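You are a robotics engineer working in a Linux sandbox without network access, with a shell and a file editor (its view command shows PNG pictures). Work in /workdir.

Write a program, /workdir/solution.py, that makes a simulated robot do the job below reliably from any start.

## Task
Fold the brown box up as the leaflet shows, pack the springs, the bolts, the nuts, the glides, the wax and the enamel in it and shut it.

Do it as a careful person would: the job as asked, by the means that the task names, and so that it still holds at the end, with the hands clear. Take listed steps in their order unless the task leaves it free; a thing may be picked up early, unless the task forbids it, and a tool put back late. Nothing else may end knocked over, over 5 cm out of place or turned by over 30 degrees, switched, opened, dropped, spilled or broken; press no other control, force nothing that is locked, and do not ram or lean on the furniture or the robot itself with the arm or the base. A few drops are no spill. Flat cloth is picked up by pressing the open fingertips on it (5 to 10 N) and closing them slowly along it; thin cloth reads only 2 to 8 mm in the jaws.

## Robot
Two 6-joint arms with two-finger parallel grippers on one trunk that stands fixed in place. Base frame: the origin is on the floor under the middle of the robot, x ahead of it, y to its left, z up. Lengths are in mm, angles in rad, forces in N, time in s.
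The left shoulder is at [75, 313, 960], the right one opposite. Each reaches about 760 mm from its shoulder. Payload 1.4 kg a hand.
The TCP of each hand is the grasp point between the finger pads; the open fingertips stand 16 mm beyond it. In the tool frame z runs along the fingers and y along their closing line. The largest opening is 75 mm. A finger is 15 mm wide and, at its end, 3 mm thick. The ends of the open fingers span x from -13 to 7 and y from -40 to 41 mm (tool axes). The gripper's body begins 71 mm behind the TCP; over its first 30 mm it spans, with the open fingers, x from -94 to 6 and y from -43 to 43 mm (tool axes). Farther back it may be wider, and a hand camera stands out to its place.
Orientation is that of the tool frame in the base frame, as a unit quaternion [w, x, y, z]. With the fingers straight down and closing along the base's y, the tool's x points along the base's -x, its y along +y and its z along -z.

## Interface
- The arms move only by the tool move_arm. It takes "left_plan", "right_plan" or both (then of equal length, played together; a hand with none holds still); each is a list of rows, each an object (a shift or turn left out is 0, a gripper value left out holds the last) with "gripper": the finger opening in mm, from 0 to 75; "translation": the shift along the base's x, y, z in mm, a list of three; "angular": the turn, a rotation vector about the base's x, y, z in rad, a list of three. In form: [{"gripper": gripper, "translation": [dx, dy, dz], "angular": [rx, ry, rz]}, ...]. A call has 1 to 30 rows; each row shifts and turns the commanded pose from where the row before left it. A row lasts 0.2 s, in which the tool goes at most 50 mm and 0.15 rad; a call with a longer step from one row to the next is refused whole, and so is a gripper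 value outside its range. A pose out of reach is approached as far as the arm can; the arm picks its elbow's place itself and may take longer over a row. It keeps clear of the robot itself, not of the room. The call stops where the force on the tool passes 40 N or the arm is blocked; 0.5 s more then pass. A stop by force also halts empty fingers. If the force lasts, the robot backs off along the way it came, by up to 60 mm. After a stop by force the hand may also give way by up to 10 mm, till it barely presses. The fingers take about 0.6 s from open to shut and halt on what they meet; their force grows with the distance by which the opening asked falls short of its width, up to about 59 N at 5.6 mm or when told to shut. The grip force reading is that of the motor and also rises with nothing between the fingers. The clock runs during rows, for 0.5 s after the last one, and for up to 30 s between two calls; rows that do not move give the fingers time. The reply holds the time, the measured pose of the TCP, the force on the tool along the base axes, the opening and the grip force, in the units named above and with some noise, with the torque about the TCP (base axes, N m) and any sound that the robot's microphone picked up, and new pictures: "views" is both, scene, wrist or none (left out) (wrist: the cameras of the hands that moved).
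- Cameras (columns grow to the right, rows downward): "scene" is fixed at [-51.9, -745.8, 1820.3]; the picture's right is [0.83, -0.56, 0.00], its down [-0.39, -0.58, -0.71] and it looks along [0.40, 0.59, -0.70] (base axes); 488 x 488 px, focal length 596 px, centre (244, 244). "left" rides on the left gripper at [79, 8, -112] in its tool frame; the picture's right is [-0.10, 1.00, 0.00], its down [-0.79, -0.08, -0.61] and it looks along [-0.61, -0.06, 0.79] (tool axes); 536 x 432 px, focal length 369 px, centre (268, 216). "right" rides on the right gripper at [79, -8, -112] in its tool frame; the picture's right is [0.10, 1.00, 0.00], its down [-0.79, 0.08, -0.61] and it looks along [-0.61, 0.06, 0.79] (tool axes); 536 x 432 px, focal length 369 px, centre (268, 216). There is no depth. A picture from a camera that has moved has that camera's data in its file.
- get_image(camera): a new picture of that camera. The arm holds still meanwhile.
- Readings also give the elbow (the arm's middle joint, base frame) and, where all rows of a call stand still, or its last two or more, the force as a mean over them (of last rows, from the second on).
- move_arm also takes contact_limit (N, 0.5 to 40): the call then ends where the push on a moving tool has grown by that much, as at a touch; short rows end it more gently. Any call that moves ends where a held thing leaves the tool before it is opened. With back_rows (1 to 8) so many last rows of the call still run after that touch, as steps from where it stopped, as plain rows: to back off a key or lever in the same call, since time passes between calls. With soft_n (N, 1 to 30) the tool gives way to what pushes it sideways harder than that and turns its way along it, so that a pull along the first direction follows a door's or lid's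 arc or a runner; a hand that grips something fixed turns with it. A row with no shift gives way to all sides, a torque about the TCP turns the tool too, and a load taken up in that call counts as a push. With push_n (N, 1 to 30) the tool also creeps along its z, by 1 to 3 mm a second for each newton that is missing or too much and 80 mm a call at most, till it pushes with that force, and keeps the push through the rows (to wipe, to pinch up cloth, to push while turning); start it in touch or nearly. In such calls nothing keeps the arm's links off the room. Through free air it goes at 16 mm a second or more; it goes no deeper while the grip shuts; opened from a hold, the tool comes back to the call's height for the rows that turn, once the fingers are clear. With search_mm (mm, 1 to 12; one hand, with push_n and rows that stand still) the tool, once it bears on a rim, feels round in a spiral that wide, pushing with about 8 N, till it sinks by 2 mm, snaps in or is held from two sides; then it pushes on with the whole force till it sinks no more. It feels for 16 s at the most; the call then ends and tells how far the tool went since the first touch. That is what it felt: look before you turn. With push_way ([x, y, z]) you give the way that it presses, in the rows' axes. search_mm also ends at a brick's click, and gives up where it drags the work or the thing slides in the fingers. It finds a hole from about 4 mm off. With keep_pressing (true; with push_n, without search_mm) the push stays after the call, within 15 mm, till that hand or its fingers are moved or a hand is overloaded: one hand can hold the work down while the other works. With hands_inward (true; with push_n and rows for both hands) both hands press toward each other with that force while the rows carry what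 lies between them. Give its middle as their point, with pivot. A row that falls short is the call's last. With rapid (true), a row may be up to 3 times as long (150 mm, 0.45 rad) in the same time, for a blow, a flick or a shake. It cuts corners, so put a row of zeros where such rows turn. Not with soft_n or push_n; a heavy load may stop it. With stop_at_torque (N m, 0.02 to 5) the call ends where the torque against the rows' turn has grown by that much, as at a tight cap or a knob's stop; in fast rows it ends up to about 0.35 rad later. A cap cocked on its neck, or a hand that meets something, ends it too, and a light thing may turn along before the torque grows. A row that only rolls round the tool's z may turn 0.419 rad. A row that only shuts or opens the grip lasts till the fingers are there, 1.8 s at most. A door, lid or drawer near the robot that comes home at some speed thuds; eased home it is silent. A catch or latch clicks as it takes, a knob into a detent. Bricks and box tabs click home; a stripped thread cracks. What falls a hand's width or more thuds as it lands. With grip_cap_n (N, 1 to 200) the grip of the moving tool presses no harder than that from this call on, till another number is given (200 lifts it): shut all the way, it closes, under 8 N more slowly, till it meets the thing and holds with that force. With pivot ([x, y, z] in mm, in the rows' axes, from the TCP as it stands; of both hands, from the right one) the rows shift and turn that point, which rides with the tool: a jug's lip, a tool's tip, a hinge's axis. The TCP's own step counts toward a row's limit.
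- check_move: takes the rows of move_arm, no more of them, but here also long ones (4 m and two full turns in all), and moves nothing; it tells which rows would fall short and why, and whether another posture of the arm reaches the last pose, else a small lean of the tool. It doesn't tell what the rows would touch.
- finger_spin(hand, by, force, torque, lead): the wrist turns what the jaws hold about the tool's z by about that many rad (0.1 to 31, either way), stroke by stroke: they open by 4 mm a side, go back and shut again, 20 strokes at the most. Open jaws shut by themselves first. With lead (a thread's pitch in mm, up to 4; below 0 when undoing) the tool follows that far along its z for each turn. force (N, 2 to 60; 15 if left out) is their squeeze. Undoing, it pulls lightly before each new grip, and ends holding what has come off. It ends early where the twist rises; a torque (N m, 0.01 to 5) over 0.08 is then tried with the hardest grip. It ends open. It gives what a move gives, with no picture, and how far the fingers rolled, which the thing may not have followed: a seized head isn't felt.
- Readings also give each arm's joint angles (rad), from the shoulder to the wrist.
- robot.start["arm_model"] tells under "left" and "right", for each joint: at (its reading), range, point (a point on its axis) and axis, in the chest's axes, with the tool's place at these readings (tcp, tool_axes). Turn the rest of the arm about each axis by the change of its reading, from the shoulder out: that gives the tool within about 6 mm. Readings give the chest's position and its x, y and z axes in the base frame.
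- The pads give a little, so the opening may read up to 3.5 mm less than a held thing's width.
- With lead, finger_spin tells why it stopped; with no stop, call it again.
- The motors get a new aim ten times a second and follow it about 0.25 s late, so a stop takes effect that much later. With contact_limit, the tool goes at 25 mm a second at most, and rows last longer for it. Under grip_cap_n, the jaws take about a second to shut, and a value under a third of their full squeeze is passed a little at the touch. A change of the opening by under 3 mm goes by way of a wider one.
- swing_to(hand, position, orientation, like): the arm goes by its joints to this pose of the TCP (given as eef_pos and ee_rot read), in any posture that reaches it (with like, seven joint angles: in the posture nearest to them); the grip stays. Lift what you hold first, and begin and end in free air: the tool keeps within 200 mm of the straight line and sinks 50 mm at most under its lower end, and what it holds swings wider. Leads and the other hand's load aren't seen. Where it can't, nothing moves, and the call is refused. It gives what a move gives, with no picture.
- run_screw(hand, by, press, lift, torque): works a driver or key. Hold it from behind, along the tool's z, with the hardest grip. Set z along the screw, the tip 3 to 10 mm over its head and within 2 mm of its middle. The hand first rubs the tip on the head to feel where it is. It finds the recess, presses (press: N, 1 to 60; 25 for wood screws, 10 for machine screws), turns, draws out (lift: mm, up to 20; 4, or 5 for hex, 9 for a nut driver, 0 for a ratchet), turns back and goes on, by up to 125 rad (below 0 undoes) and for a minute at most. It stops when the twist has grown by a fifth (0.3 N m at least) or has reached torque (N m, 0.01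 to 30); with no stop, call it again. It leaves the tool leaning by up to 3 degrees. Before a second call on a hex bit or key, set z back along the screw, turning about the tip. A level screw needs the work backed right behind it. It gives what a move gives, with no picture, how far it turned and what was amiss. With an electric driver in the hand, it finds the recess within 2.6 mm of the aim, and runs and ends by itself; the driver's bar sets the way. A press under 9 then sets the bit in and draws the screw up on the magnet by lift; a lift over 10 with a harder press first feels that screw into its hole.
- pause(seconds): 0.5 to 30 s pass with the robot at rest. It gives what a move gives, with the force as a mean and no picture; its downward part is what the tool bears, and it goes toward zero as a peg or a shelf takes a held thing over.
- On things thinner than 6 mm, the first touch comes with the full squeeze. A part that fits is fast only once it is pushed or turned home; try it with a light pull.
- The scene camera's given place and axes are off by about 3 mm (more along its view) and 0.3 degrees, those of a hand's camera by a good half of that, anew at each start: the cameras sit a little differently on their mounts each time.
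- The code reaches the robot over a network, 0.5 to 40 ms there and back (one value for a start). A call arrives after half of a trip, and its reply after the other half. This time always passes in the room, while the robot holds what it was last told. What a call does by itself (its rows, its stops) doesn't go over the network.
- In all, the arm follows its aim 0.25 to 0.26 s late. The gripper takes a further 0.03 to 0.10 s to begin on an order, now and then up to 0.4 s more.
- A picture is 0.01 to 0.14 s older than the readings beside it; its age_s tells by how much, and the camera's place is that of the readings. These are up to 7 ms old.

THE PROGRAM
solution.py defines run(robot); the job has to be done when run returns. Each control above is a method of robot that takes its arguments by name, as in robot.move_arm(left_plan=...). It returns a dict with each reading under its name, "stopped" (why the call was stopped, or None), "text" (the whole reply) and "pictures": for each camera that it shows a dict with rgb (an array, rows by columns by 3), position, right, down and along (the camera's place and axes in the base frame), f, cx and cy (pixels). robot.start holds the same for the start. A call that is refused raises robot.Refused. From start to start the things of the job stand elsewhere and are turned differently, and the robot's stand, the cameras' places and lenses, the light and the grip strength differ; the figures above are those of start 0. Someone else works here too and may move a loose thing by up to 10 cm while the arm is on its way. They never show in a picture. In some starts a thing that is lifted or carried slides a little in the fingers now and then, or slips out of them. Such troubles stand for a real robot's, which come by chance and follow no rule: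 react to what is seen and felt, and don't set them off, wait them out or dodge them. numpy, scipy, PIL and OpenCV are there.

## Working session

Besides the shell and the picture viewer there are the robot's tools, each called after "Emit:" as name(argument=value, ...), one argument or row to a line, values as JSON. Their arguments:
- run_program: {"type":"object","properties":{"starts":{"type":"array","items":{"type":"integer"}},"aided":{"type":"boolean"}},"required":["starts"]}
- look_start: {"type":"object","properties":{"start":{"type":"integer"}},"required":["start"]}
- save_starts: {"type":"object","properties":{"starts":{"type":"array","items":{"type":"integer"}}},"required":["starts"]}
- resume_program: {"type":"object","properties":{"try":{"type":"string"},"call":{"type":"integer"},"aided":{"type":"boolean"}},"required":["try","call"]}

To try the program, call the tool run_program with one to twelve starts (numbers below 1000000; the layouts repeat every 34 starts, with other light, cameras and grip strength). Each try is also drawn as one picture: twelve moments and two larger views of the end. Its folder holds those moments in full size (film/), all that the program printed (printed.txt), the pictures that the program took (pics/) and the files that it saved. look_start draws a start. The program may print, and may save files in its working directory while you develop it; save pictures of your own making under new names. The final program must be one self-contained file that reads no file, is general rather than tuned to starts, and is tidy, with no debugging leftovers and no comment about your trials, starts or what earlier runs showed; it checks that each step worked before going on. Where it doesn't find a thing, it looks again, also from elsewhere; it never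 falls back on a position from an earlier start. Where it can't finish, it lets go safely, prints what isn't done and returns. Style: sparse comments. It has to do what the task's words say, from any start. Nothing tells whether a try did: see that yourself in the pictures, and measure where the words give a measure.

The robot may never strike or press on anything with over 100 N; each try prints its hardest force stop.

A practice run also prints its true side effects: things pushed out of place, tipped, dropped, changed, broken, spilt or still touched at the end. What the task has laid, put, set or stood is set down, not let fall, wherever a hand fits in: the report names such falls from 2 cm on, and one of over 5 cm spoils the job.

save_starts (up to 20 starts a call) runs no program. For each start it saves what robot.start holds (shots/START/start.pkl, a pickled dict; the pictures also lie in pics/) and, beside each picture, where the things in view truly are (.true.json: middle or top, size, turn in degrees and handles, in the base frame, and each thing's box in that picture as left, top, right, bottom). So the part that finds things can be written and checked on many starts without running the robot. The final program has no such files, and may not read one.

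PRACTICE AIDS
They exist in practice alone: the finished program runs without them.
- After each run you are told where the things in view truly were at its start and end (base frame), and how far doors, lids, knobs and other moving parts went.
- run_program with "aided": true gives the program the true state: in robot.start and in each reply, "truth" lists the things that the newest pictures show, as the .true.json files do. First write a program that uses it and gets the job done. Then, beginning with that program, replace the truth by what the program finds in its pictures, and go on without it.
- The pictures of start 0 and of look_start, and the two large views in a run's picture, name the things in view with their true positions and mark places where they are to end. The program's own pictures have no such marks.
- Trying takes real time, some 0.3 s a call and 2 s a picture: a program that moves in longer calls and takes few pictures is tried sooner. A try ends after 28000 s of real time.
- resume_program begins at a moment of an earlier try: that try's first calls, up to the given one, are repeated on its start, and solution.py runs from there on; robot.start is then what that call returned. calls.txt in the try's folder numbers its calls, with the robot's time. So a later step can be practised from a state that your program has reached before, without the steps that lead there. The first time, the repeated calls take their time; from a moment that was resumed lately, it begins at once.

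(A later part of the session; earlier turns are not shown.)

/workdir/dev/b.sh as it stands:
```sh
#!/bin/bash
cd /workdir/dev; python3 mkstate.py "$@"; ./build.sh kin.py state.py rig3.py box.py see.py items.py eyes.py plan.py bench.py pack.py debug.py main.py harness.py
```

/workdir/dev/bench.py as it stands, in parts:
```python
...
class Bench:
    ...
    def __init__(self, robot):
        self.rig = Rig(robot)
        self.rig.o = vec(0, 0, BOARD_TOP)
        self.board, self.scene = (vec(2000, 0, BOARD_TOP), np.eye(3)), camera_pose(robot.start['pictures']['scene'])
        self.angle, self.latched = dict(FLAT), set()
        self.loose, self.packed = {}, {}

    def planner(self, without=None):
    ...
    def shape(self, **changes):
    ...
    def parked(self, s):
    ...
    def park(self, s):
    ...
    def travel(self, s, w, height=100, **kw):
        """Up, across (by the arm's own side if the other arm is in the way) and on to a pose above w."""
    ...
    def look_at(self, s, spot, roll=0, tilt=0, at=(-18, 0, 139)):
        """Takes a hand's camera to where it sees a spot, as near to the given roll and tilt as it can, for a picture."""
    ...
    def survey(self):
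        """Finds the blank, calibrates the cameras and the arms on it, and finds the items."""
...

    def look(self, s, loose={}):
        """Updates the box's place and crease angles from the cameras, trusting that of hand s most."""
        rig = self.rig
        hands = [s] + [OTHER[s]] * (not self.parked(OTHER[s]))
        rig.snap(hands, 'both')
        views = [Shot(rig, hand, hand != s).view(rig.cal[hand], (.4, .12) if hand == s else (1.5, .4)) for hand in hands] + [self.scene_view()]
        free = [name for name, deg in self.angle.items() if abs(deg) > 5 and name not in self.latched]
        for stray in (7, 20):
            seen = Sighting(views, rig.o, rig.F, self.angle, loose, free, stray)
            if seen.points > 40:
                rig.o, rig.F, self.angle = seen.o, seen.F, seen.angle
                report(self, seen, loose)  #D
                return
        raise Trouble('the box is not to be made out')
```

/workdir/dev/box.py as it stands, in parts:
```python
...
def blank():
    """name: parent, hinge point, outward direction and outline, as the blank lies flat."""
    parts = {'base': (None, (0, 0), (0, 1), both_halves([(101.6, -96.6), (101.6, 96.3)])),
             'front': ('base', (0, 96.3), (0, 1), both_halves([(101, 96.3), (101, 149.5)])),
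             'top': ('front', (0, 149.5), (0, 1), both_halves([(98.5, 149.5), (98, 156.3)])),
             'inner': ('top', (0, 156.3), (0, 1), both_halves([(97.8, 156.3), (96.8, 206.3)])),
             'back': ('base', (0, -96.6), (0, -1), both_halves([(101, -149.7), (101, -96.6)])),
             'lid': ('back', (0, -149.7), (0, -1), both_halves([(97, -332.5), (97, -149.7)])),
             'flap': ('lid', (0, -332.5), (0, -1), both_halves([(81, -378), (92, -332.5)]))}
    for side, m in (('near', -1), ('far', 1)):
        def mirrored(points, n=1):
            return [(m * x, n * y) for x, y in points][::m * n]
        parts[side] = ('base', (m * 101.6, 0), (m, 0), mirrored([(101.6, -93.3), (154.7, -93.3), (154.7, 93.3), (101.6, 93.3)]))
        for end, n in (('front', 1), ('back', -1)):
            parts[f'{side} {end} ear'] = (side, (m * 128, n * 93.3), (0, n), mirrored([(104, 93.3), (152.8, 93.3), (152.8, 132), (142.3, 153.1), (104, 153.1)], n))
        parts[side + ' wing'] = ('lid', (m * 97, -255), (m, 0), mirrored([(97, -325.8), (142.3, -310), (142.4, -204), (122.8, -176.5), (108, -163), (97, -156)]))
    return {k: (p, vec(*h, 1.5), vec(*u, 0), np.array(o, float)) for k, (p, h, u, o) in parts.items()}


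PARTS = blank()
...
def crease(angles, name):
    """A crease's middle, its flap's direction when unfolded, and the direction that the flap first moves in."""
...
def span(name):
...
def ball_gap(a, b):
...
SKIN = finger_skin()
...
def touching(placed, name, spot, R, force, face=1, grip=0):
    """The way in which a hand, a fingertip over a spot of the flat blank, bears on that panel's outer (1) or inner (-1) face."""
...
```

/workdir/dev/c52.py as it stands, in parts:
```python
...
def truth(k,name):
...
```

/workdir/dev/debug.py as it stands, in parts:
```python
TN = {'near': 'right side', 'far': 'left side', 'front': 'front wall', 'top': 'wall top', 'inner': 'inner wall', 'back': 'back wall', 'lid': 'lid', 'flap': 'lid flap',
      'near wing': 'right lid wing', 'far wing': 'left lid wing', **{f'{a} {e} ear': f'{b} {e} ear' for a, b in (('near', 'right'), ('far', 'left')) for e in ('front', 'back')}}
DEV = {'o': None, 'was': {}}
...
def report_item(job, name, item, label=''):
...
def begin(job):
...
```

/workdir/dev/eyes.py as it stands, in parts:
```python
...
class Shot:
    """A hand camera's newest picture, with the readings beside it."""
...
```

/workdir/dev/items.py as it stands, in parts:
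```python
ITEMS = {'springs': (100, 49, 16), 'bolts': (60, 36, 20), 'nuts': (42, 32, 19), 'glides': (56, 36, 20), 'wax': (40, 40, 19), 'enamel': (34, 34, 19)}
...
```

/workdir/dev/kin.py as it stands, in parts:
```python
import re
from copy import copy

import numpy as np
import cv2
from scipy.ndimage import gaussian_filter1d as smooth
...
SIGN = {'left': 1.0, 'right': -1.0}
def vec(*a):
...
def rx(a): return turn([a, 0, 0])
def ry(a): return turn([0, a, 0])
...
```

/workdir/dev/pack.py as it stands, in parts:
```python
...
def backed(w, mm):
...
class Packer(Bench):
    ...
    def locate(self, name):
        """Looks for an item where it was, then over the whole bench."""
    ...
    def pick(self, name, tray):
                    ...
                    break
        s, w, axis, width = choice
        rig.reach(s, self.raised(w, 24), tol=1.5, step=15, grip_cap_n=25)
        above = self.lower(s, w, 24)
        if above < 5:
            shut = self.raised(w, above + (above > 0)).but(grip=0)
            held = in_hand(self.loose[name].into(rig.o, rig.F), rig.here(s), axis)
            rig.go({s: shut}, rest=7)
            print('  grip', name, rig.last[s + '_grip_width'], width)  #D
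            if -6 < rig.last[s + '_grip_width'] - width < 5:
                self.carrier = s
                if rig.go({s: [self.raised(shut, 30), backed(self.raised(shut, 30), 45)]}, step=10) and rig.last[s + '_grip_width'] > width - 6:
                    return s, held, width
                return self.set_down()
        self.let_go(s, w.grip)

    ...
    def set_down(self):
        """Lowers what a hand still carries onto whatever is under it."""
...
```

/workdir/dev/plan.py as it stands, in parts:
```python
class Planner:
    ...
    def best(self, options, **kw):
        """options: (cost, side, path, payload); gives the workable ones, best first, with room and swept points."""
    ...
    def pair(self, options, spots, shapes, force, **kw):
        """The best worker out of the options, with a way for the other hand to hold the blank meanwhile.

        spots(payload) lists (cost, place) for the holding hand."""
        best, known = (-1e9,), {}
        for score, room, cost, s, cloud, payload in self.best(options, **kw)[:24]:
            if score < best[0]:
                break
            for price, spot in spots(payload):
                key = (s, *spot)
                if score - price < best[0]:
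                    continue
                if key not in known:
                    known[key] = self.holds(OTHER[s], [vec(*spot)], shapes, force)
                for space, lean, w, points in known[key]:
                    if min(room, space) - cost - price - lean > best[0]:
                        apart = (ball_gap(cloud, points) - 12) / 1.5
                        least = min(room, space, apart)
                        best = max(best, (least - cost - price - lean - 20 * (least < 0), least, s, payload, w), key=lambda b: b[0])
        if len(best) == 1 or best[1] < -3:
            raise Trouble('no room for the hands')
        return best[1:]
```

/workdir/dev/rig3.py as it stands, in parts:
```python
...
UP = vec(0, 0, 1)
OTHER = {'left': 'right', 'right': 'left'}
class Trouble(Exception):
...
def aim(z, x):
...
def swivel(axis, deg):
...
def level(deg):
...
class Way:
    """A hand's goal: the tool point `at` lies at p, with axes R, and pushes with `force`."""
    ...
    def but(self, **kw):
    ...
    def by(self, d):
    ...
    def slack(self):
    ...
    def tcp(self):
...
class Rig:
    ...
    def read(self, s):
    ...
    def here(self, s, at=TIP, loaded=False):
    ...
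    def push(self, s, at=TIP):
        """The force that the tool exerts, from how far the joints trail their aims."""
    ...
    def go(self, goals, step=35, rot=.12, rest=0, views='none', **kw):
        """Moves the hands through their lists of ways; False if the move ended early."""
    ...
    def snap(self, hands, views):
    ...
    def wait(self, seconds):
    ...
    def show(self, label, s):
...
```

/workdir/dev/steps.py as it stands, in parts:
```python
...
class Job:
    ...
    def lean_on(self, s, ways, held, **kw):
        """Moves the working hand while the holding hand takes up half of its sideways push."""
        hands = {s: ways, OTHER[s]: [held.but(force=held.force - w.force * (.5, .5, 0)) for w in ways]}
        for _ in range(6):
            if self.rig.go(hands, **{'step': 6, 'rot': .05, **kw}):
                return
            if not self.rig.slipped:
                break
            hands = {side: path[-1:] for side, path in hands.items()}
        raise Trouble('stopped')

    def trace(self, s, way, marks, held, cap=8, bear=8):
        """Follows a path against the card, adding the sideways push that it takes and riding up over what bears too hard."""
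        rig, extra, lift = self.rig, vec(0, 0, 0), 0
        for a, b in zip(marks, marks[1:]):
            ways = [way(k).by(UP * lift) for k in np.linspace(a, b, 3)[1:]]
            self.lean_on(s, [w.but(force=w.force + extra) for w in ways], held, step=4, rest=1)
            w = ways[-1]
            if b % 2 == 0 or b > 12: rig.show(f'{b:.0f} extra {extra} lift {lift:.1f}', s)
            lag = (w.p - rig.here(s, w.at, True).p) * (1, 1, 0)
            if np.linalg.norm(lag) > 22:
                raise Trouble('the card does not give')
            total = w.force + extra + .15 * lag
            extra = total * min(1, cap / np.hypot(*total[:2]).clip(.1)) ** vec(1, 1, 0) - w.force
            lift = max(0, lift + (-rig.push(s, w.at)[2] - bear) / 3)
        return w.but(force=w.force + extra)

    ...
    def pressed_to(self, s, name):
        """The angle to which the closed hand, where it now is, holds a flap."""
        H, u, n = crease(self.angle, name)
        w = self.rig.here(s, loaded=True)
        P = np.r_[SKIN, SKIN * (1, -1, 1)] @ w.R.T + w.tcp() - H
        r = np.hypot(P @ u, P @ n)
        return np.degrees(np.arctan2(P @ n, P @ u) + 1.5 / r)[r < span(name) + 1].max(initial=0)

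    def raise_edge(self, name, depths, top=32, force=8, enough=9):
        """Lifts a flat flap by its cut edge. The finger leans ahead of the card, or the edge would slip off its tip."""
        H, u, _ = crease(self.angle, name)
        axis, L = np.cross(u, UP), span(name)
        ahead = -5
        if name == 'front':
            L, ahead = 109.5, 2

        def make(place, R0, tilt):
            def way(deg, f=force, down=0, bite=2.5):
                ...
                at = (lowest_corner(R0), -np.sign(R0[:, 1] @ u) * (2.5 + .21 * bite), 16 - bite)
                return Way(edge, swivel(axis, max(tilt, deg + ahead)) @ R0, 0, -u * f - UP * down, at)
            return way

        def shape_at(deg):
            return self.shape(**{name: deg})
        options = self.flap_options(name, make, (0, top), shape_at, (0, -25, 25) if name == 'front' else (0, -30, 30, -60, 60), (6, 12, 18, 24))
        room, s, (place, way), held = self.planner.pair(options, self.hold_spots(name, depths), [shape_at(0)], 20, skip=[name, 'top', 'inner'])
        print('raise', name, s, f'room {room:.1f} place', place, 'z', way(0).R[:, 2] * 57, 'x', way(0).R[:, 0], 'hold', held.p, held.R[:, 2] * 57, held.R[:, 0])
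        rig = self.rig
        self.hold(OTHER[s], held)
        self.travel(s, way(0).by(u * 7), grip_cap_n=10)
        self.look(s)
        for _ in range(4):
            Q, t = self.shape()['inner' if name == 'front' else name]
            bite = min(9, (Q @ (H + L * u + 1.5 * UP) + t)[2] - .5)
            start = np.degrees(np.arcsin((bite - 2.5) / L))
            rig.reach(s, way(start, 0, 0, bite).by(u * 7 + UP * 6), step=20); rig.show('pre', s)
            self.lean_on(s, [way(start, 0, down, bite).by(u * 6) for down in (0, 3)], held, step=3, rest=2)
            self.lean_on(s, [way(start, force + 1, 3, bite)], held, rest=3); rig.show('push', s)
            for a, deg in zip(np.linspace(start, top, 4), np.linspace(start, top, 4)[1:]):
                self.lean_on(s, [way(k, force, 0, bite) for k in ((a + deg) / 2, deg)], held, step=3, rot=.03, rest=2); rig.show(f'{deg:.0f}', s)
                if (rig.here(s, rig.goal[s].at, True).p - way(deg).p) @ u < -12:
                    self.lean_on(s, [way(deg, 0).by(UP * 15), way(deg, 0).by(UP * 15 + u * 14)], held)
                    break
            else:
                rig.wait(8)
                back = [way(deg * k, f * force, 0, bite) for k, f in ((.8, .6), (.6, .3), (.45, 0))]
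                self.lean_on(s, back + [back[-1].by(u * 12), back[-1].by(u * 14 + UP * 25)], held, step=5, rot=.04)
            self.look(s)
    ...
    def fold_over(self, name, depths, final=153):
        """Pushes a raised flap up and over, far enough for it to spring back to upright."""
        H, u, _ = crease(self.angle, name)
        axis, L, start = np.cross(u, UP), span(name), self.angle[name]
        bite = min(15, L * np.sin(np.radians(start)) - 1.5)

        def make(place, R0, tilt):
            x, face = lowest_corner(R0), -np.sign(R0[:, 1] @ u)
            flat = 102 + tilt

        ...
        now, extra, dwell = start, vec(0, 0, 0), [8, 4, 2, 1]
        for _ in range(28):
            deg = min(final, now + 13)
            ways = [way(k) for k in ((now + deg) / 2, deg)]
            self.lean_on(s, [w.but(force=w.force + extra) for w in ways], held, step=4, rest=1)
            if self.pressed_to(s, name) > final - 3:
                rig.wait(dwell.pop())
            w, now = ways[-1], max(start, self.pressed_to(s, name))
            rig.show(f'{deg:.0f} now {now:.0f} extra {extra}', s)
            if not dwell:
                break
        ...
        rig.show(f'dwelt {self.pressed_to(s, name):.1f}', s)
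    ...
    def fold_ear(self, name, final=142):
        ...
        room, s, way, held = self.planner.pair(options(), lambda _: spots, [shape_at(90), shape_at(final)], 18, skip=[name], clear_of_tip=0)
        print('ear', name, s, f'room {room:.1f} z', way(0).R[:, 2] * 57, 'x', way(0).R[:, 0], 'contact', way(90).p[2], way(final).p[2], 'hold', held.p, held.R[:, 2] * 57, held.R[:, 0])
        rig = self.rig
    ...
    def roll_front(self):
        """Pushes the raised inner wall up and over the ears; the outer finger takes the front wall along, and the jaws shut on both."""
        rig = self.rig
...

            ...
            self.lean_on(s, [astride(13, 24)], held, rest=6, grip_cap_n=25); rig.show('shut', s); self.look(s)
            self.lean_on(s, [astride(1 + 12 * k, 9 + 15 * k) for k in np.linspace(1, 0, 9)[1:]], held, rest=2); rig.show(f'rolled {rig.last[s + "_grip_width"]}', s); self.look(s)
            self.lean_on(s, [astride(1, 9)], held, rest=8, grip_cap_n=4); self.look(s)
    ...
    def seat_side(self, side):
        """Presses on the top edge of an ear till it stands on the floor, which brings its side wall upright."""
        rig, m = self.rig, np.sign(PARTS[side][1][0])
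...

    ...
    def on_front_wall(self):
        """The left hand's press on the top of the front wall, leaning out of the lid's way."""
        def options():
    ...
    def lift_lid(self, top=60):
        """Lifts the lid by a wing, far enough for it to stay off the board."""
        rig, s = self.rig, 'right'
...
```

```bash
cd /workdir/dev; cat > fold.py <<'E'


ACROSS = (150, 125, 100)
# flap: how far from its crease the blank is held, the angle it is bent to, and the least angle it should then keep
BENDS = {'far': (ACROSS, 153, 83), 'near': (ACROSS, 153, 83), 'far wing': ((125, 100), 156, 87), 'near wing': ((125, 100), 156, 87), 'flap': ((125, 100), 130, 65)}
EARS = ('far front ear', 'near back ear', 'near front ear', 'far back ear')
Y = vec(0, 1, 0)


def lowest_corner(R):
    return -6 * np.clip(R[2, 0] * 8, -1, 1)


class Folder(Packer):
    """Folds the blank with one hand while the other holds it down."""

    def hold(self, s, w):
        self.park(OTHER[s])
        self.travel(s, w, grip_cap_n=10)
        self.rig.reach(s, w.slack().by(UP * 8), tol=2, step=25)
        self.rig.go({s: [w.slack(), w]}, step=6, rot=.04, rest=2)

    def unhold(self, s, w):
        self.park(OTHER[s])
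        self.rig.go({s: [w.slack(), w.slack().by(UP * 15)]}, step=8, rot=.05)

    def withdraw(self):
        """Lets go of everything and takes both hands to rest."""
        rig = self.rig
        if self.carrier:
            self.set_down()
        busy = [s for s in SIGN if not self.parked(s)]
        for s in busy:
            width = rig.last[s + '_grip_width']
            now = rig.here(s, loaded=True).but(grip=min(75, width + 20) if width > 1.5 else None)
            rig.go({s: now}, step=6, rest=3)
            rig.go({s: backed(now, 35)}, step=10)
        for s in sorted(busy, key=lambda s: -SIGN[s] * rig.here(s).p[1]):
            self.park(s)

    def inspect(self, name, loose):
        """Takes a fresh look at a flap with the nearer hand."""
        spot = crease(self.angle, name)[0] * (1, 1, 0) + UP * 25
        s = 'left' if (self.rig.F @ spot + self.rig.o)[1] > 0 else 'right'
        self.look_at(s, spot, 0, 15, (-35, 0, 150))
        self.look(s, loose)

    def attempt(self, step, name, *args):
        """Carries out a step on a flap; if it breaks off, frees the hands and sees how the flap stands."""
        try:
            step(name, *args)
        except Trouble as why:
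            print(f'{name}: {why}')
            self.withdraw()
            self.inspect(name, {name: (-30 * ('ear' in name), 120)})

    def lean_on(self, s, ways, held, **kw):
        """Moves the working hand while the holding hand takes up half of its sideways push."""
        hands = {s: ways, OTHER[s]: [held.but(force=held.force - w.force * (.5, .5, 0)) for w in ways]}
        for _ in range(6):
            if self.rig.go(hands, **{'step': 6, 'rot': .05, **kw}):
                return
            if not self.rig.slipped:
                break
            hands = {side: path[-1:] for side, path in hands.items()}
        raise Trouble('a hand was stopped')

    def trace(self, s, way, marks, held, cap=8, bear=8):
        """Follows a path against the card, adding the sideways push that it takes and riding up over what bears too hard."""
        rig, extra, lift = self.rig, vec(0, 0, 0), 0
        for a, b in zip(marks, marks[1:]):
            ways = [way(k).by(UP * lift) for k in np.linspace(a, b, 3)[1:]]
            self.lean_on(s, [w.but(force=w.force + extra) for w in ways], held, step=4, rest=1)
            w = ways[-1]
            rig.show(f'{b:.2f} extra {extra} lift {lift:.1f}', s)  #D
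            lag = (w.p - rig.here(s, w.at, True).p) * (1, 1, 0)
            if np.linalg.norm(lag) > 22:
                raise Trouble('the card does not give')
            total = w.force + extra + .15 * lag
            extra = total * min(1, cap / np.hypot(*total[:2]).clip(.1)) ** vec(1, 1, 0) - w.force
            lift = max(0, lift + (-rig.push(s, w.at)[2] - bear) / 3)
        return w

    def plan_flap(self, name, make, marks, places, tilts, depths, force, shapes, skip):
        """The working hand, its way for each fold angle and the holding hand's way. make(place, R, tilt) gives the ways on offer."""
        H, u, _ = crease(self.angle, name)
        axis, placed = np.cross(u, UP), {deg: self.shape(**{name: deg}) for deg in marks}

        def options():
            for s, place, facing, lean, tilt in product(SIGN, places, (1, -1), (0, -12, 12, -24, 24), tilts):
                way = make(place, swivel(u, lean) @ aim(-UP, axis * facing), tilt)
                path = [(way(deg), placed[deg]) for deg in marks] + [(way(marks[0], 0).by(UP * 100), placed[marks[0]])]
                yield abs(lean) / 6 + abs(tilt - tilts[0]) / 3 + abs(place) / 40 + self.shunned(name, s, place), s, path, (place, way)

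        def spots(payload):
            for depth, across in product(depths, (0, -30, 30, -60, 60)):
                if abs(across - payload[0]) <= 45:
                    yield abs(across - payload[0]) / 8, tuple(np.round(H - u * depth + axis * across + UP * 1.5, 1))
        room, s, (place, way), held = self.planner().pair(options(), spots, [placed[marks[k]] for k in shapes], force, skip=skip)
        print('  plan', name, s, f'room {room:.1f} place', place, 'z', way(0).R[:, 2] * 57, 'x', way(0).R[:, 0], 'hold', held.p, held.R[:, 2] * 57, held.R[:, 0])  #D
        self.tried.append((name, marks[0] > 0, s, place))
        return s, way, held

    def shunned(self, name, s, place):
        """The price of using a hand and a place again that have not done the job."""
        return 4 * self.tried.count((name, self.angle[name] > 7, s, place))

    def pressed_to(self, s, name):
        """The angle to which the closed hand, where it now is, holds a flap."""
        H, u, n = crease(self.angle, name)
        w = self.rig.here(s, loaded=True)
        P = np.r_[SKIN, SKIN * (1, -1, 1)] @ w.R.T + w.tcp() - H
        r = np.hypot(P @ u, P @ n)
        return np.degrees(np.arctan2(P @ n, P @ u) + 1.5 / r)[r < span(name) + 1].max(initial=0)

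    def raise_edge(self, name, depths, top=32, force=8):
        """Lifts a flat flap by its cut edge. The finger leans ahead of the card, or the edge would slip off its tip."""
        rig, (H, u, _) = self.rig, crease(self.angle, name)
        axis = np.cross(u, UP)
        L, ahead, places, end = (109.5, 2, (0, -25, 25), 'inner') if name == 'front' else (span(name), -5, (0, -30, 30, -60, 60), name)

        def make(place, R0, tilt):
            def way(deg, f=force, down=0, bite=2.5):
                edge = H + axis * place + swivel(axis, deg) @ (L * u + 1.5 * UP)
                at = (lowest_corner(R0), -np.sign(R0[:, 1] @ u) * (2.5 + .21 * bite), 16 - bite)
                return Way(edge, swivel(axis, max(tilt, deg + ahead)) @ R0, 0, -u * f - UP * down, at)
            return way
        s, way, held = self.plan_flap(name, make, (0, top), places, (6, 12, 18, 24), depths, 20, (0,), [name, 'top', 'inner'])
        self.hold(OTHER[s], held)
        self.travel(s, way(0).by(u * 7), grip_cap_n=10)
        self.look(s)
        for _ in range(3):
            Q, t = self.shape()[end]
            bite = np.clip((Q @ (H + L * u + 1.5 * UP) + t)[2] - .5, 2.5, 9)
            start = np.degrees(np.arcsin((bite - 2.5) / L))
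            rig.reach(s, way(start, 0, 0, bite).by(u * 7 + UP * 6), step=20)
            self.lean_on(s, [way(start, 0, down, bite).by(u * 6) for down in (0, 3)], held, step=3, rest=2)
            rig.show('down', s)  #D
            self.lean_on(s, [way(start, force + 1, 3, bite)], held, rest=3)
            rig.show('push', s)  #D
            stages = np.linspace(start, top, 4)
            for a, deg in zip(stages, stages[1:]):
                self.lean_on(s, [way(k, force, 0, bite) for k in ((a + deg) / 2, deg)], held, step=3, rot=.03, rest=2)
                rig.show(f'{deg:.0f}', s)  #D
                if (rig.here(s, rig.goal[s].at, True).p - way(deg).p) @ u < -12:
                    self.lean_on(s, [way(deg, 0).by(UP * 15), way(deg, 0).by(UP * 15 + u * 14)], held)
                    break
            else:
                rig.wait(8)
                back = [way(deg * k, f * force, 0, bite) for k, f in ((.8, .6), (.6, .3), (.45, 0))]
                self.lean_on(s, back + [back[-1].by(u * 12), back[-1].by(u * 14 + UP * 25)], held, step=5, rot=.04)
                self.angle[name] = 15
            self.look(s, {name: (0, 30)})
            if self.angle[name] > 8:
                break
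        self.unhold(OTHER[s], held)

    def fold_over(self, name, depths, final):
        """Pushes a raised flap up and over, far enough for it to spring back to upright."""
        rig, (H, u, _) = self.rig, crease(self.angle, name)
        axis, L, start = np.cross(u, UP), span(name), self.angle[name]
        bite = min(15, L * np.sin(np.radians(start)) - 1.5)

        def make(place, R0, tilt):
            x, face, flat = lowest_corner(R0), -np.sign(R0[:, 1] @ u), 102 + tilt

            def way(deg, f=1):
                Q, R = swivel(axis, deg), swivel(axis, tilt) @ R0
                force = f * np.interp(deg, (70, 100, 150), (5, 3.5, 3)) * (Q @ UP if deg > 90 else -u)
                if deg > flat:
                    return Way(H + axis * place + Q @ ((L - np.interp(deg - flat, (5, 30), (bite, 15))) * u - 1.5 * UP), R, 0, force, (x, face * 3, 16))
                return Way(H + axis * place + Q @ (L * u - 1.5 * UP), R, 0, force, (x, face * (3 + .21 * bite), 16 - bite))
            return way
        s, way, held = self.plan_flap(name, make, (start, 90, final), (0, -30, 30, -60, 60), (0, 8, 16, 24), depths, 18, (1, 2), [name])
        self.hold(OTHER[s], held)
        self.travel(s, way(start).by(u * 9), grip_cap_n=10)
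        self.look(s)
        rig.reach(s, way(start, 0).by(u * 9 + UP), step=20, tol=1.5)
        self.lean_on(s, [way(start, 0), way(start)], held, rest=1)
        now, extra, dwell = start, vec(0, 0, 0), [8, 4, 2, 1]
        for _ in range(28):
            deg = min(final, now + 13)
            ways = [way(k) for k in ((now + deg) / 2, deg)]
            self.lean_on(s, [w.but(force=w.force + extra) for w in ways], held, step=4, rest=1)
            if self.pressed_to(s, name) > final - 3:
                rig.wait(dwell.pop())
            w, now = ways[-1], max(start, self.pressed_to(s, name))
            rig.show(f'{deg:.0f} now {now:.0f} extra {extra}', s)  #D
            if not dwell:
                break
            total = w.force + extra + (w.p - rig.here(s, w.at, True).p) * (.15, .15, 1.5 * (now > 115))
            extra = np.r_[total[:2] * min(1, 10 / np.hypot(*total[:2])), np.clip(total[2], -15, 3)] - w.force
        peek(self, s, name)  #D
        clear = way(90, 0).by(u * 14)
        self.lean_on(s, [way(deg, (deg - 90) / 90) for deg in np.linspace(final - 8, 90, 5)] + [clear, clear.by(UP * 55)], held, step=10)
        self.angle[name] = .62 * final - 4
        self.look(s, {name: (0, 124), **{ear: (-34, 10) for ear in EARS if PARTS[ear][0] == name}})
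        self.unhold(OTHER[s], held)

    def fold_ear(self, name, final):
        rig, (_, hinge, u, _) = self.rig, PARTS[name]
        m, n, start = np.sign(hinge[0]), u[1], self.angle[name]
        shape_at = lru_cache(None)(lambda deg: self.shape(**{name: deg}))

        def options():
            for s, yaw, (tilt, toward) in product(SIGN, range(0, 360, 30), [(0, 0), *product((15, 30), (45, 90, 135, 180))]):
                R = swivel(np.cross(level(toward) * (-m, -n, 0), UP), tilt) @ aim(-UP, level(yaw))

                def way(deg, f=1, R=R):
                    spot = m * np.interp(deg, (90, final), (130, 113)), hinge[1] + n * 49
                    return touching(shape_at(deg), name, spot, R, f * max(deg, 0) / 100)
                path = [(way(deg), shape_at(deg)) for deg in (final, 90, start)]
                high = (2 * path[0][0].p[2] + path[1][0].p[2]) / 3 - 18
                yield high / 4 + tilt / 20, s, path, way
        spots = [(0, (x, -n * y, 3)) for x in (0, -m * 40) for y in (0, 40)]
        room, s, way, held = self.planner().pair(options(), lambda _: spots, [shape_at(90), shape_at(final)], 18, skip=[name], clear_of_tip=0)
        print('  plan', name, s, f'room {room:.1f} z', way(0).R[:, 2] * 57, 'x', way(0).R[:, 0], 'contact', way(90).p[2], way(final).p[2], 'hold', held.p, held.R[:, 2] * 57, held.R[:, 0])  #D
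        self.hold(OTHER[s], held)
        self.travel(s, way(start - 15, 0), grip_cap_n=10)
        self.look(s, {name: (start - 16, start + 16)})
        start = self.angle[name]
        shape_at.cache_clear()
        rig.reach(s, way(start - 15, 0), step=20, tol=2)
        rig.show('pre', s)  #D
        self.lean_on(s, [way(deg) for deg in np.linspace(start, final, 13)], held, rest=2)
        rig.show('over', s)  #D
        rig.wait(12)
        peek(self, s, name)  #D
        self.lean_on(s, [way(deg, max(0, deg - 90) / 60) for deg in np.linspace(final - 10, 70, 8)] + [way(70, 0).by(UP * 70)], held, step=10)
        self.angle[name] = 87
        self.look(s, {name: (-30, 120)})
        self.unhold(OTHER[s], held)

    def seat_side(self, side):
        """Presses on the top edge of an ear till it stands on the floor, which brings its side wall upright."""
        rig, m = self.rig, np.sign(PARTS[side][1][0])

        def options():
            for s, (end, n), facing, tilt in product(SIGN, (('front', 1), ('back', -1)), (1, -1), (0, -15, 15)):
                name = f'{side} {end} ear'

                def way(deg, name=name, n=n, R=ry(np.radians(tilt)) @ aim(-UP, (0, facing, 0))):
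                    Q, t = self.shape(**{side: deg})[name]
                    return Way(Q @ (m * 152.8, n * 122, 1.5) + t, R, 0)
                yield abs(tilt) / 5 + abs(self.angle[name] - 90) / 3, s, [(way(91), self.shape(**{side: 91}))], way
        found = self.planner().best(options())
        if not found:
            raise Trouble('no room for the hand')
        *_, s, _, way = found[0]
        print('  plan seat', side, found[0][:4])  #D
        self.park(OTHER[s])
        self.travel(s, way(self.angle[side]), grip_cap_n=10)
        self.look(s)
        above, down = way(self.angle[side]), way(91)
        rig.reach(s, above.by(UP * 6), tol=1.5, step=20)
        rig.go({s: [above, down.but(force=(0, 0, -5))]}, step=3, rest=3)
        rig.wait(6)
        rig.show('seated', s)  #D
        peek(self, s, side)  #D
        rig.go({s: [down, down.by(UP * 15), down.by(UP * 50)]}, step=8)
        self.look(s, {side: (60, 100)})

    def roll_front(self, name):
        """Pushes the raised inner wall up and over the ears; the outer finger takes the front wall along, and the jaws shut on both."""
        rig = self.rig
        front, bend = self.angle['front'], self.angle['top'] + self.angle['inner']
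        Q, t = self.shape()['inner']
        depth = min(16, (Q @ (0, 206.3, 0) + t)[2] - 4)
        # front wall, both top creases, tilt, opening, push along y and z
        marks = np.array([(front, bend, 10, 0, -2, 0), (front + 12, bend + 12, 18, 0, -3, 0), (55, 16, 28, 0, -2, 1), (90, 14, 30, 0, -2, 0),
                          (91, 30, 30, 32, -3, -1), (91, 50, 32, 60, -3, -2), (91, 72, 32, 56, -2, -3), (90, 92, 28, 48, -2, -4),
                          (90, 114, 12, 44, -1, -4), (90, 134, 0, 36, -1, -3), (90, 148, -11, 32, -1, -1)], float)
        marks[:, :2] = np.clip(marks[:, :2], marks[0, :2], (91, 148))

        def shape_at(k):
            a, b = [np.interp(k, range(len(marks)), marks[:, i]) for i in (0, 1)]
            top = min(max(b / 2, b - 12), 90)
            return self.shape(front=a, top=top, inner=b - top)

        def make(place, R0):
            face = -np.sign(R0[1, 1])

            def way(k):
                _, _, tilt, grip, fy, fz = [np.interp(k, range(len(marks)), c) for c in marks.T]
                R, (Q, t) = rx(-np.radians(tilt)) @ R0, shape_at(k)['inner']
                grip = 4 * round(grip / 4)
                if np.degrees(np.arctan2(Q[2, 1], Q[1, 1])) % 360 < 102 - tilt:
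                    return Way(Q @ (place, 206.3, 0) + t, R, grip, (0, fy, fz), (lowest_corner(R0), face * (grip / 2 + 3 + .21 * depth), 16 - depth))
                return Way(Q @ (place, 206.3 - depth, -1.5) + t, R, grip, (0, fy, fz), (lowest_corner(R0), face * (grip / 2 + 1.5), 14.5))
            return way

        def options():
            for s, place, facing, lean in product(SIGN, (0, -25, 25), (1, -1), (0, -12, 12, -24, 24)):
                way = make(place, swivel(Y, lean) @ aim(-UP, (facing, 0, 0)))
                yield abs(lean) / 6 + abs(place) / 10, s, [(way(k), shape_at(k)) for k in (0, 3, 6, 10)], way
        spots = [(0, (x, y, 3)) for x in (0, -30, 30) for y in (-45, -20)]
        room, s, way, held = self.planner().pair(options(), lambda _: spots, [self.shape(front=90, top=90, inner=0)], 20, skip=['inner', 'top', 'front'])
        print('  plan roll', s, f'room {room:.1f} z', way(0).R[:, 2] * 57, 'x', way(0).R[:, 0], way(0).p, 'hold', held.p, held.R[:, 2] * 57, held.R[:, 0])  #D
        self.hold(OTHER[s], held)
        self.travel(s, way(0).by(Y * 9), height=130, grip_cap_n=30)
        self.look(s)
        rig.reach(s, way(0).slack().by(Y * 9), step=20, tol=1.5)
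        rig.sounds.clear()
        end = self.trace(s, way, np.r_[0:6:.5, 6:10.1:.25], held)
        peek(self, s, name)  #D
        self.lock_front(s, end.p[0], rx(np.radians(-11)) @ end.R, held)
        self.unhold(OTHER[s], held)

    def lock_front(self, s, x, upright, held):
        """Shuts the jaws on the front wall and the inner wall and presses them down till the tabs click."""
        rig = self.rig

        def astride(lean, width):
            return Way((x, 97.8, 55), rx(np.radians(lean)) @ upright, 0, at=(0, np.sign(upright[1, 1]) * width / 2, -16))
        for _ in range(3):
            self.lean_on(s, [astride(13, 28).but(grip=30)], held, rest=2)
            self.lean_on(s, [astride(13, 24)], held, rest=6, grip_cap_n=25)
            rig.show(f'shut {rig.last[s + "_grip_width"]}', s)  #D
            self.lean_on(s, [astride(1 + 12 * k, 9 + 15 * k) for k in np.linspace(1, 0, 9)[1:]], held, rest=2)
            rig.show(f'rolled {rig.last[s + "_grip_width"]}', s)  #D
            self.lean_on(s, [astride(1, 9)], held, rest=8, grip_cap_n=4)
            self.lean_on(s, [astride(1, 9).by(-UP * 8)], held, step=2, rest=2)
            rig.show('down', s)  #D
            peek(self, s, 'front')  #D
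            if self.locked():
                break
        free = astride(0, 9).but(grip=30)
        self.lean_on(s, [free], held, rest=3)
        self.lean_on(s, [free.by(UP * 45), free.by(UP * 70).but(grip=0)], held, step=15)
        self.angle.update(front=90, top=85, inner=95)
        self.look(s, {} if self.locked() else {'front': (0, 100), 'inner': (-90, 110)})
        if self.angle['front'] > 80 and self.angle['inner'] > 70:
            for place in (x,) if self.locked() else (x, -45, 45):
                top = Way((place, 92.9, 56.5), upright, 0)
                rig.reach(s, top.by(UP * 6))
                self.lean_on(s, [top, top.but(force=(0, 0, -15))], held, step=2, rest=5)
                rig.show('press', s)  #D
                self.lean_on(s, [top, top.by(UP * 12)], held)

    def locked(self):
        return self.rig.sounds.count('click') >= 2

    def on_front_wall(self):
        """The left hand's press on the top of the front wall, leaning out of the lid's way."""
        def options():
            for place, facing, lean in product((0, -35, 35), (1, -1), (0, -12, 12, -24, 24)):
                R0 = ry(np.radians(lean)) @ aim(-UP, (facing, 0, 0))
                w = Way((place, 92.5, 56.6), rx(np.radians(-25)) @ R0, 0, (0, -4, -20), (lowest_corner(R0), np.sign(R0[1, 1]) * 3, 16))
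                tuck = Way((place, 80, 62), rx(np.radians(-10)) @ R0, 0)
                yield abs(lean) / 6 + abs(place) / 20, 'left', [(w, {}), (tuck, {})], (w, R0)
        found = self.planner().best(options())
        if not found:
            raise Trouble('no room for the left hand')
        *_, cloud, (w, R0) = found[0]
        return w, R0, cloud

    def best_beside(self, options, cloud, **kw):
        rated = [(min(room, (ball_gap(cloud, points) - 12) / 1.5) - cost, way) for _, room, cost, _, points, way in self.planner().best(options, **kw)]
        if not rated:
            raise Trouble('no room for the right hand')
        print('  plan beside', max(r[0] for r in rated))  #D
        return max(rated, key=lambda r: r[0])[1]

    def lift_lid(self, name, top=60):
        """Lifts the lid by a wing, far enough for it to stay off the board."""
        rig, s = self.rig, 'right'
        held, _, cloud = self.on_front_wall()

        def options():
            for facing, lean, tilt in product((1, -1), (0, -8, 8), (0, 10, 20)):
                def way(deg, grip=0, R0=ry(np.radians(lean + self.angle['near wing'] - 90)) @ aim(-UP, (0, facing, 0)), tilt=tilt):
                    Q, t = self.shape(back=deg, lid=0)['near wing']
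                    return Way(Q @ (-128, -262, 1.5) + t, rx(-np.radians(tilt * deg / top)) @ R0, grip, at=(0, 0, 8))
                yield abs(lean) / 3, s, [(way(deg), self.shape(back=deg, lid=0)) for deg in (0, top / 2, top)], way
        way = self.best_beside(options(), cloud, skip=['near wing'], clear_of_tip=20)
        self.hold('left', held)
        self.travel(s, way(self.angle['back'], 30), grip_cap_n=8)
        self.look(s)
        w = way(self.angle['back'], 30)
        rig.reach(s, backed(w, 35), step=20, tol=2)
        rig.reach(s, w, step=10, tol=2)
        rig.go({s: w.but(grip=0)}, rest=7)
        rig.show(f'grip {rig.last[s + "_grip_width"]}', s)  #D
        if rig.last[s + '_grip_width'] > 1:
            rig.go({s: [way(deg) for deg in np.linspace(self.angle['back'], top, 13)[1:]]}, step=12, rot=.06, rest=2)
            rig.wait(8)
            peek(self, s, name)  #D
            rig.go({s: [way(deg) for deg in np.linspace(top, top * .55, 5)[1:]]}, step=15, rot=.08, rest=1)
            w, self.angle['back'] = way(top * .55, 40), 28
        rig.go({s: w}, rest=3)
        rig.go({s: w.by(UP * 100)}, step=20)
        self.look(s, {'back': (0, 50), 'lid': (-14, 20)})

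    def lid_angle(self):
        """How far the lid's end has come round; 180 is shut."""
        _, y, z = crease(self.angle, 'flap')[0]
        return 180 - np.degrees(np.arctan2(z - 54.6, y + 96.6)) % 360 + 360 * (z < 54.6 and y > 0)

    def shut_lid(self, name):
        """Pushes the lid up and over with one finger while the other comes to back the box."""
        rig, s = self.rig, 'right'
        held, R0, cloud = self.on_front_wall()

        def options():
            for place, facing, lean in product((0, -20, 20), (1, -1), (0, -12, 12, -24, 24)):
                def way(deg, f=1, x=held.p[0] + place, R0=ry(np.radians(lean)) @ aim(-UP, (facing, 0, 0))):
                    reach, grip = np.interp(deg, (45, 110), (165, 60)), 8 * round(np.interp(deg, (50, 110), (0, 9)))
                    R = rx(np.radians(np.interp(deg, (15, 50, 158, 180), (48, 37, 37, 22)))) @ R0
                    placed = self.shape(back=min(deg, 90), lid=max(deg - 90, 0))
                    return touching(placed, 'lid', (x, -149.7 - reach), R, f * 200 / (reach + 53 * (deg < 90)), grip=grip)
                yield abs(lean) / 6 + abs(place) / 10, s, [(way(deg), {}) for deg in (8, 60, 90, 120, 160, 180)], way
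        way = self.best_beside(options(), cloud)
        self.park(s)
        if np.linalg.norm(rig.here('left', held.at).p - held.p) > 8:
            self.hold('left', held)
        first = way(8, 0)
        self.travel(s, first.by(-Y * 70), height=80, grip_cap_n=60)
        rig.go({s: [first.by(-Y * 70), first]}, step=20, rest=2)
        for a, b in ((8, 50), (50, 110), (110, 140), (140, 154)):
            if not rig.go({s: [way(deg) for deg in np.linspace(a, b, 10)[1:]]}, step=15, rest=2):
                raise Trouble('the lid does not come over')
            rig.show(f'{b}', s)  #D
        self.tuck(way, held, R0)

    def tuck(self, way, held, R0):
        """The left hand pushes the flap in behind the front wall as the right lowers the lid, then presses the lid home."""
        rig, ahead = self.rig, 0

        def finger(deg, f, out=0):
            hinge = crease({**self.angle, 'back': 90, 'lid': deg - 90}, 'flap')[0]
            return Way((held.p[0], hinge[1] + 1.5 + out, hinge[2] - 26), rx(np.radians(-10)) @ R0, 0, (0, -f, 0), (lowest_corner(R0), -np.sign(R0[1, 1]) * 3, 16))

        def both(deg, f, out=0, **kw):
            w = way(deg - ahead)
            if not rig.go({'left': finger(deg, f, out), 'right': w.but(force=w.force + (0, f, 0))}, **kw):
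                raise Trouble('a hand was stopped')
            rig.show(f'{deg}', 'right'), rig.show(f'{deg}', 'left')  #D

        def gauge(deg):
            self.angle.update(back=90, lid=deg - 90)
            self.look('left', {'lid': (deg - 102, deg - 78), 'flap': (50, 116)}, loaded=True)
            return .7 * np.clip(self.lid_angle() - deg, -4, 4)
        rig.go({'left': [held.slack(), held.slack().by((0, 25, 8)), finger(159, 0, 45)]}, step=8, rest=1)
        both(159, 0, 45, step=3, rest=3)
        ahead += gauge(159)
        both(160, 1, 18, step=5, rest=1)
        both(160, 7, step=4, rest=4)
        both(165, 7, step=2, rest=3)
        ahead += max(gauge(165), -2)
        both(168.5, 7, step=2, rest=3)
        both(169.5, 0, 25, step=6, rest=2)
        peek(self, 'left', 'lid')  #D
        w = way(179 - ahead, 2)
        rig.go({'right': [way(175 - ahead, 2), w]}, step=2, rest=3)
        rig.show('shut', 'right')  #D
        peek(self, 'left', 'lid')  #D
        press = Way((held.p[0], 70, 55.5), R0, 0, (0, 0, -4))
        rig.go({'left': [finger(169.5, 0, 25).by(UP * 25), press.slack().by(UP * 25), press]}, step=5, rest=3)
        rig.show('press', 'left')  #D
        rig.wait(20)
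        rig.go({'right': [w.slack(), w.slack().by((0, -15, 15)), w.slack().by((0, -60, 80))]}, step=8)
        self.park('right')
        rig.go({'left': [press.slack().by(UP * 20), press.slack().by(UP * 90)]}, step=8)
        rig.wait(5)
        self.angle.update(back=89, lid=91, flap=88)
        self.look('left', {'back': (30, 96), 'lid': (0, 98)})

    def stand_up(self, *names):
        """Raises flaps, then bends them till they stay upright."""
        for more in (0, 0, 3, 6):
            for name in names:
                if self.angle[name] <= 8:
                    self.attempt(self.raise_edge, name, BENDS[name][0])
            for name in names:
                depths, final, least = BENDS[name]
                if 8 < self.angle[name] < least and (more or min(self.angle[other] for other in names) > 8):
                    self.attempt(self.fold_over, name, depths, final + more + 3 * (self.angle[name] > 60))
        for name in names:
            if self.angle[name] < BENDS[name][2] - 10:
                raise Trouble(f'the {name} does not stay up')

    def fold_ears(self):
        for name in EARS:
            for more in (0, 4, 8):
                if self.angle[name] < 77:
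                    self.attempt(self.fold_ear, name, 142 + more)
            if self.angle[name] < 60:
                raise Trouble(f'the {name} does not stay in')
        for side in ('far', 'near') * 2:
            if self.angle[side] < 85:
                self.attempt(self.seat_side, side)

    def fold_front(self):
        for _ in range(5):
            if self.angle['front'] <= 7:
                self.attempt(self.raise_edge, 'front', (140, 115), 36, 6)
            if self.angle['front'] > 7:
                self.attempt(self.roll_front, 'front')
            if self.locked():
                self.angle.update({'front': 90, 'top': 88, 'inner': 92, 'near': 89, 'far': 89, 'near front ear': 90, 'far front ear': 90})
                self.latched = {'front', 'top', 'inner', 'near', 'far', 'near front ear', 'far front ear'}
                return
        raise Trouble('the front wall does not lock')

    def close(self):
        for _ in range(5):
            if self.lid_angle() < 0:
                self.attempt(self.lift_lid, 'back')
            if self.lid_angle() >= 0:
                self.attempt(self.shut_lid, 'lid')
            if self.lid_angle() > 176:
                return
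        raise Trouble('the lid does not stay shut')
E
cat > main.py <<'E'


def run(robot):
    job = Folder(robot)
    begin(job)
    job.survey()
    for name, item in job.loose.items():
        if not item:
            job.locate(name)
        report_item(job, name, job.loose[name], 'survey')
    stages = [('sides', job.stand_up, 'far', 'near'), ('ears', job.fold_ears), ('front', job.fold_front)] + [(name, job.pack, name) for name in ITEMS]
    stages += [('wings', job.stand_up, 'far wing', 'near wing', 'flap'), ('lid', job.close)]
    for label, step, *args in stages:
        print('==', label, robot.n, round(job.rig.last['time']))
        try:
            step(*args)
        except Trouble as e:
            print('!!', label, e)
            job.withdraw()
            if label == 'sides':
                break
    job.withdraw()
    peek(job, 'left', 'end')
    print('== end', robot.n, round(job.rig.last['time']))
E
cat >> debug.py <<'E'


def peek(job, s, name):
    r = job.rig.robot
    if r.truth:
        job.rig.snap([s], 'scene')
        T = {k: r.truth[n]['now'] for k, n in TN.items() if n in r.truth}
        print(r.n, 'peek', name, {k: v for k, v in T.items() if k == name or abs(v - DEV['was'].get(k, 0)) > 2 or name == 'end'})
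E
python3 - <<'E'
def sub(f,*pairs):
    s=open(f).read()
    for a,b in pairs:
        assert s.count(a)>=1,(f,a)
        s=s.replace(a,b)
    open(f,'w').write(s)
sub('kin.py',("from copy import copy\n","from copy import copy\nfrom functools import lru_cache\nfrom itertools import product\n"))
sub('bench.py',("def look(self, s, loose={}):","def look(self, s, loose={}, loaded=False):"),("Shot(rig, hand, hand != s)","Shot(rig, hand, loaded or hand != s)"),
("if abs(deg) > 5 and name not in self.latched]","if (abs(deg) > 5 or PARTS[name][0] in loose) and name not in self.latched]"),
("self.loose, self.packed = {}, {}","self.loose, self.packed, self.tried = {}, {}, []"))
sub('b.sh',("pack.py debug.py","pack.py fold.py debug.py"))
E
./b.sh; grep -n "truth" harness.py | head -3
```

```text
13:        self.truth = {}
14:        if STATE: self.n, self.truth = STATE['n'], STATE['truth']
21:        self.last_truth = out.get('truth', []) or []
```

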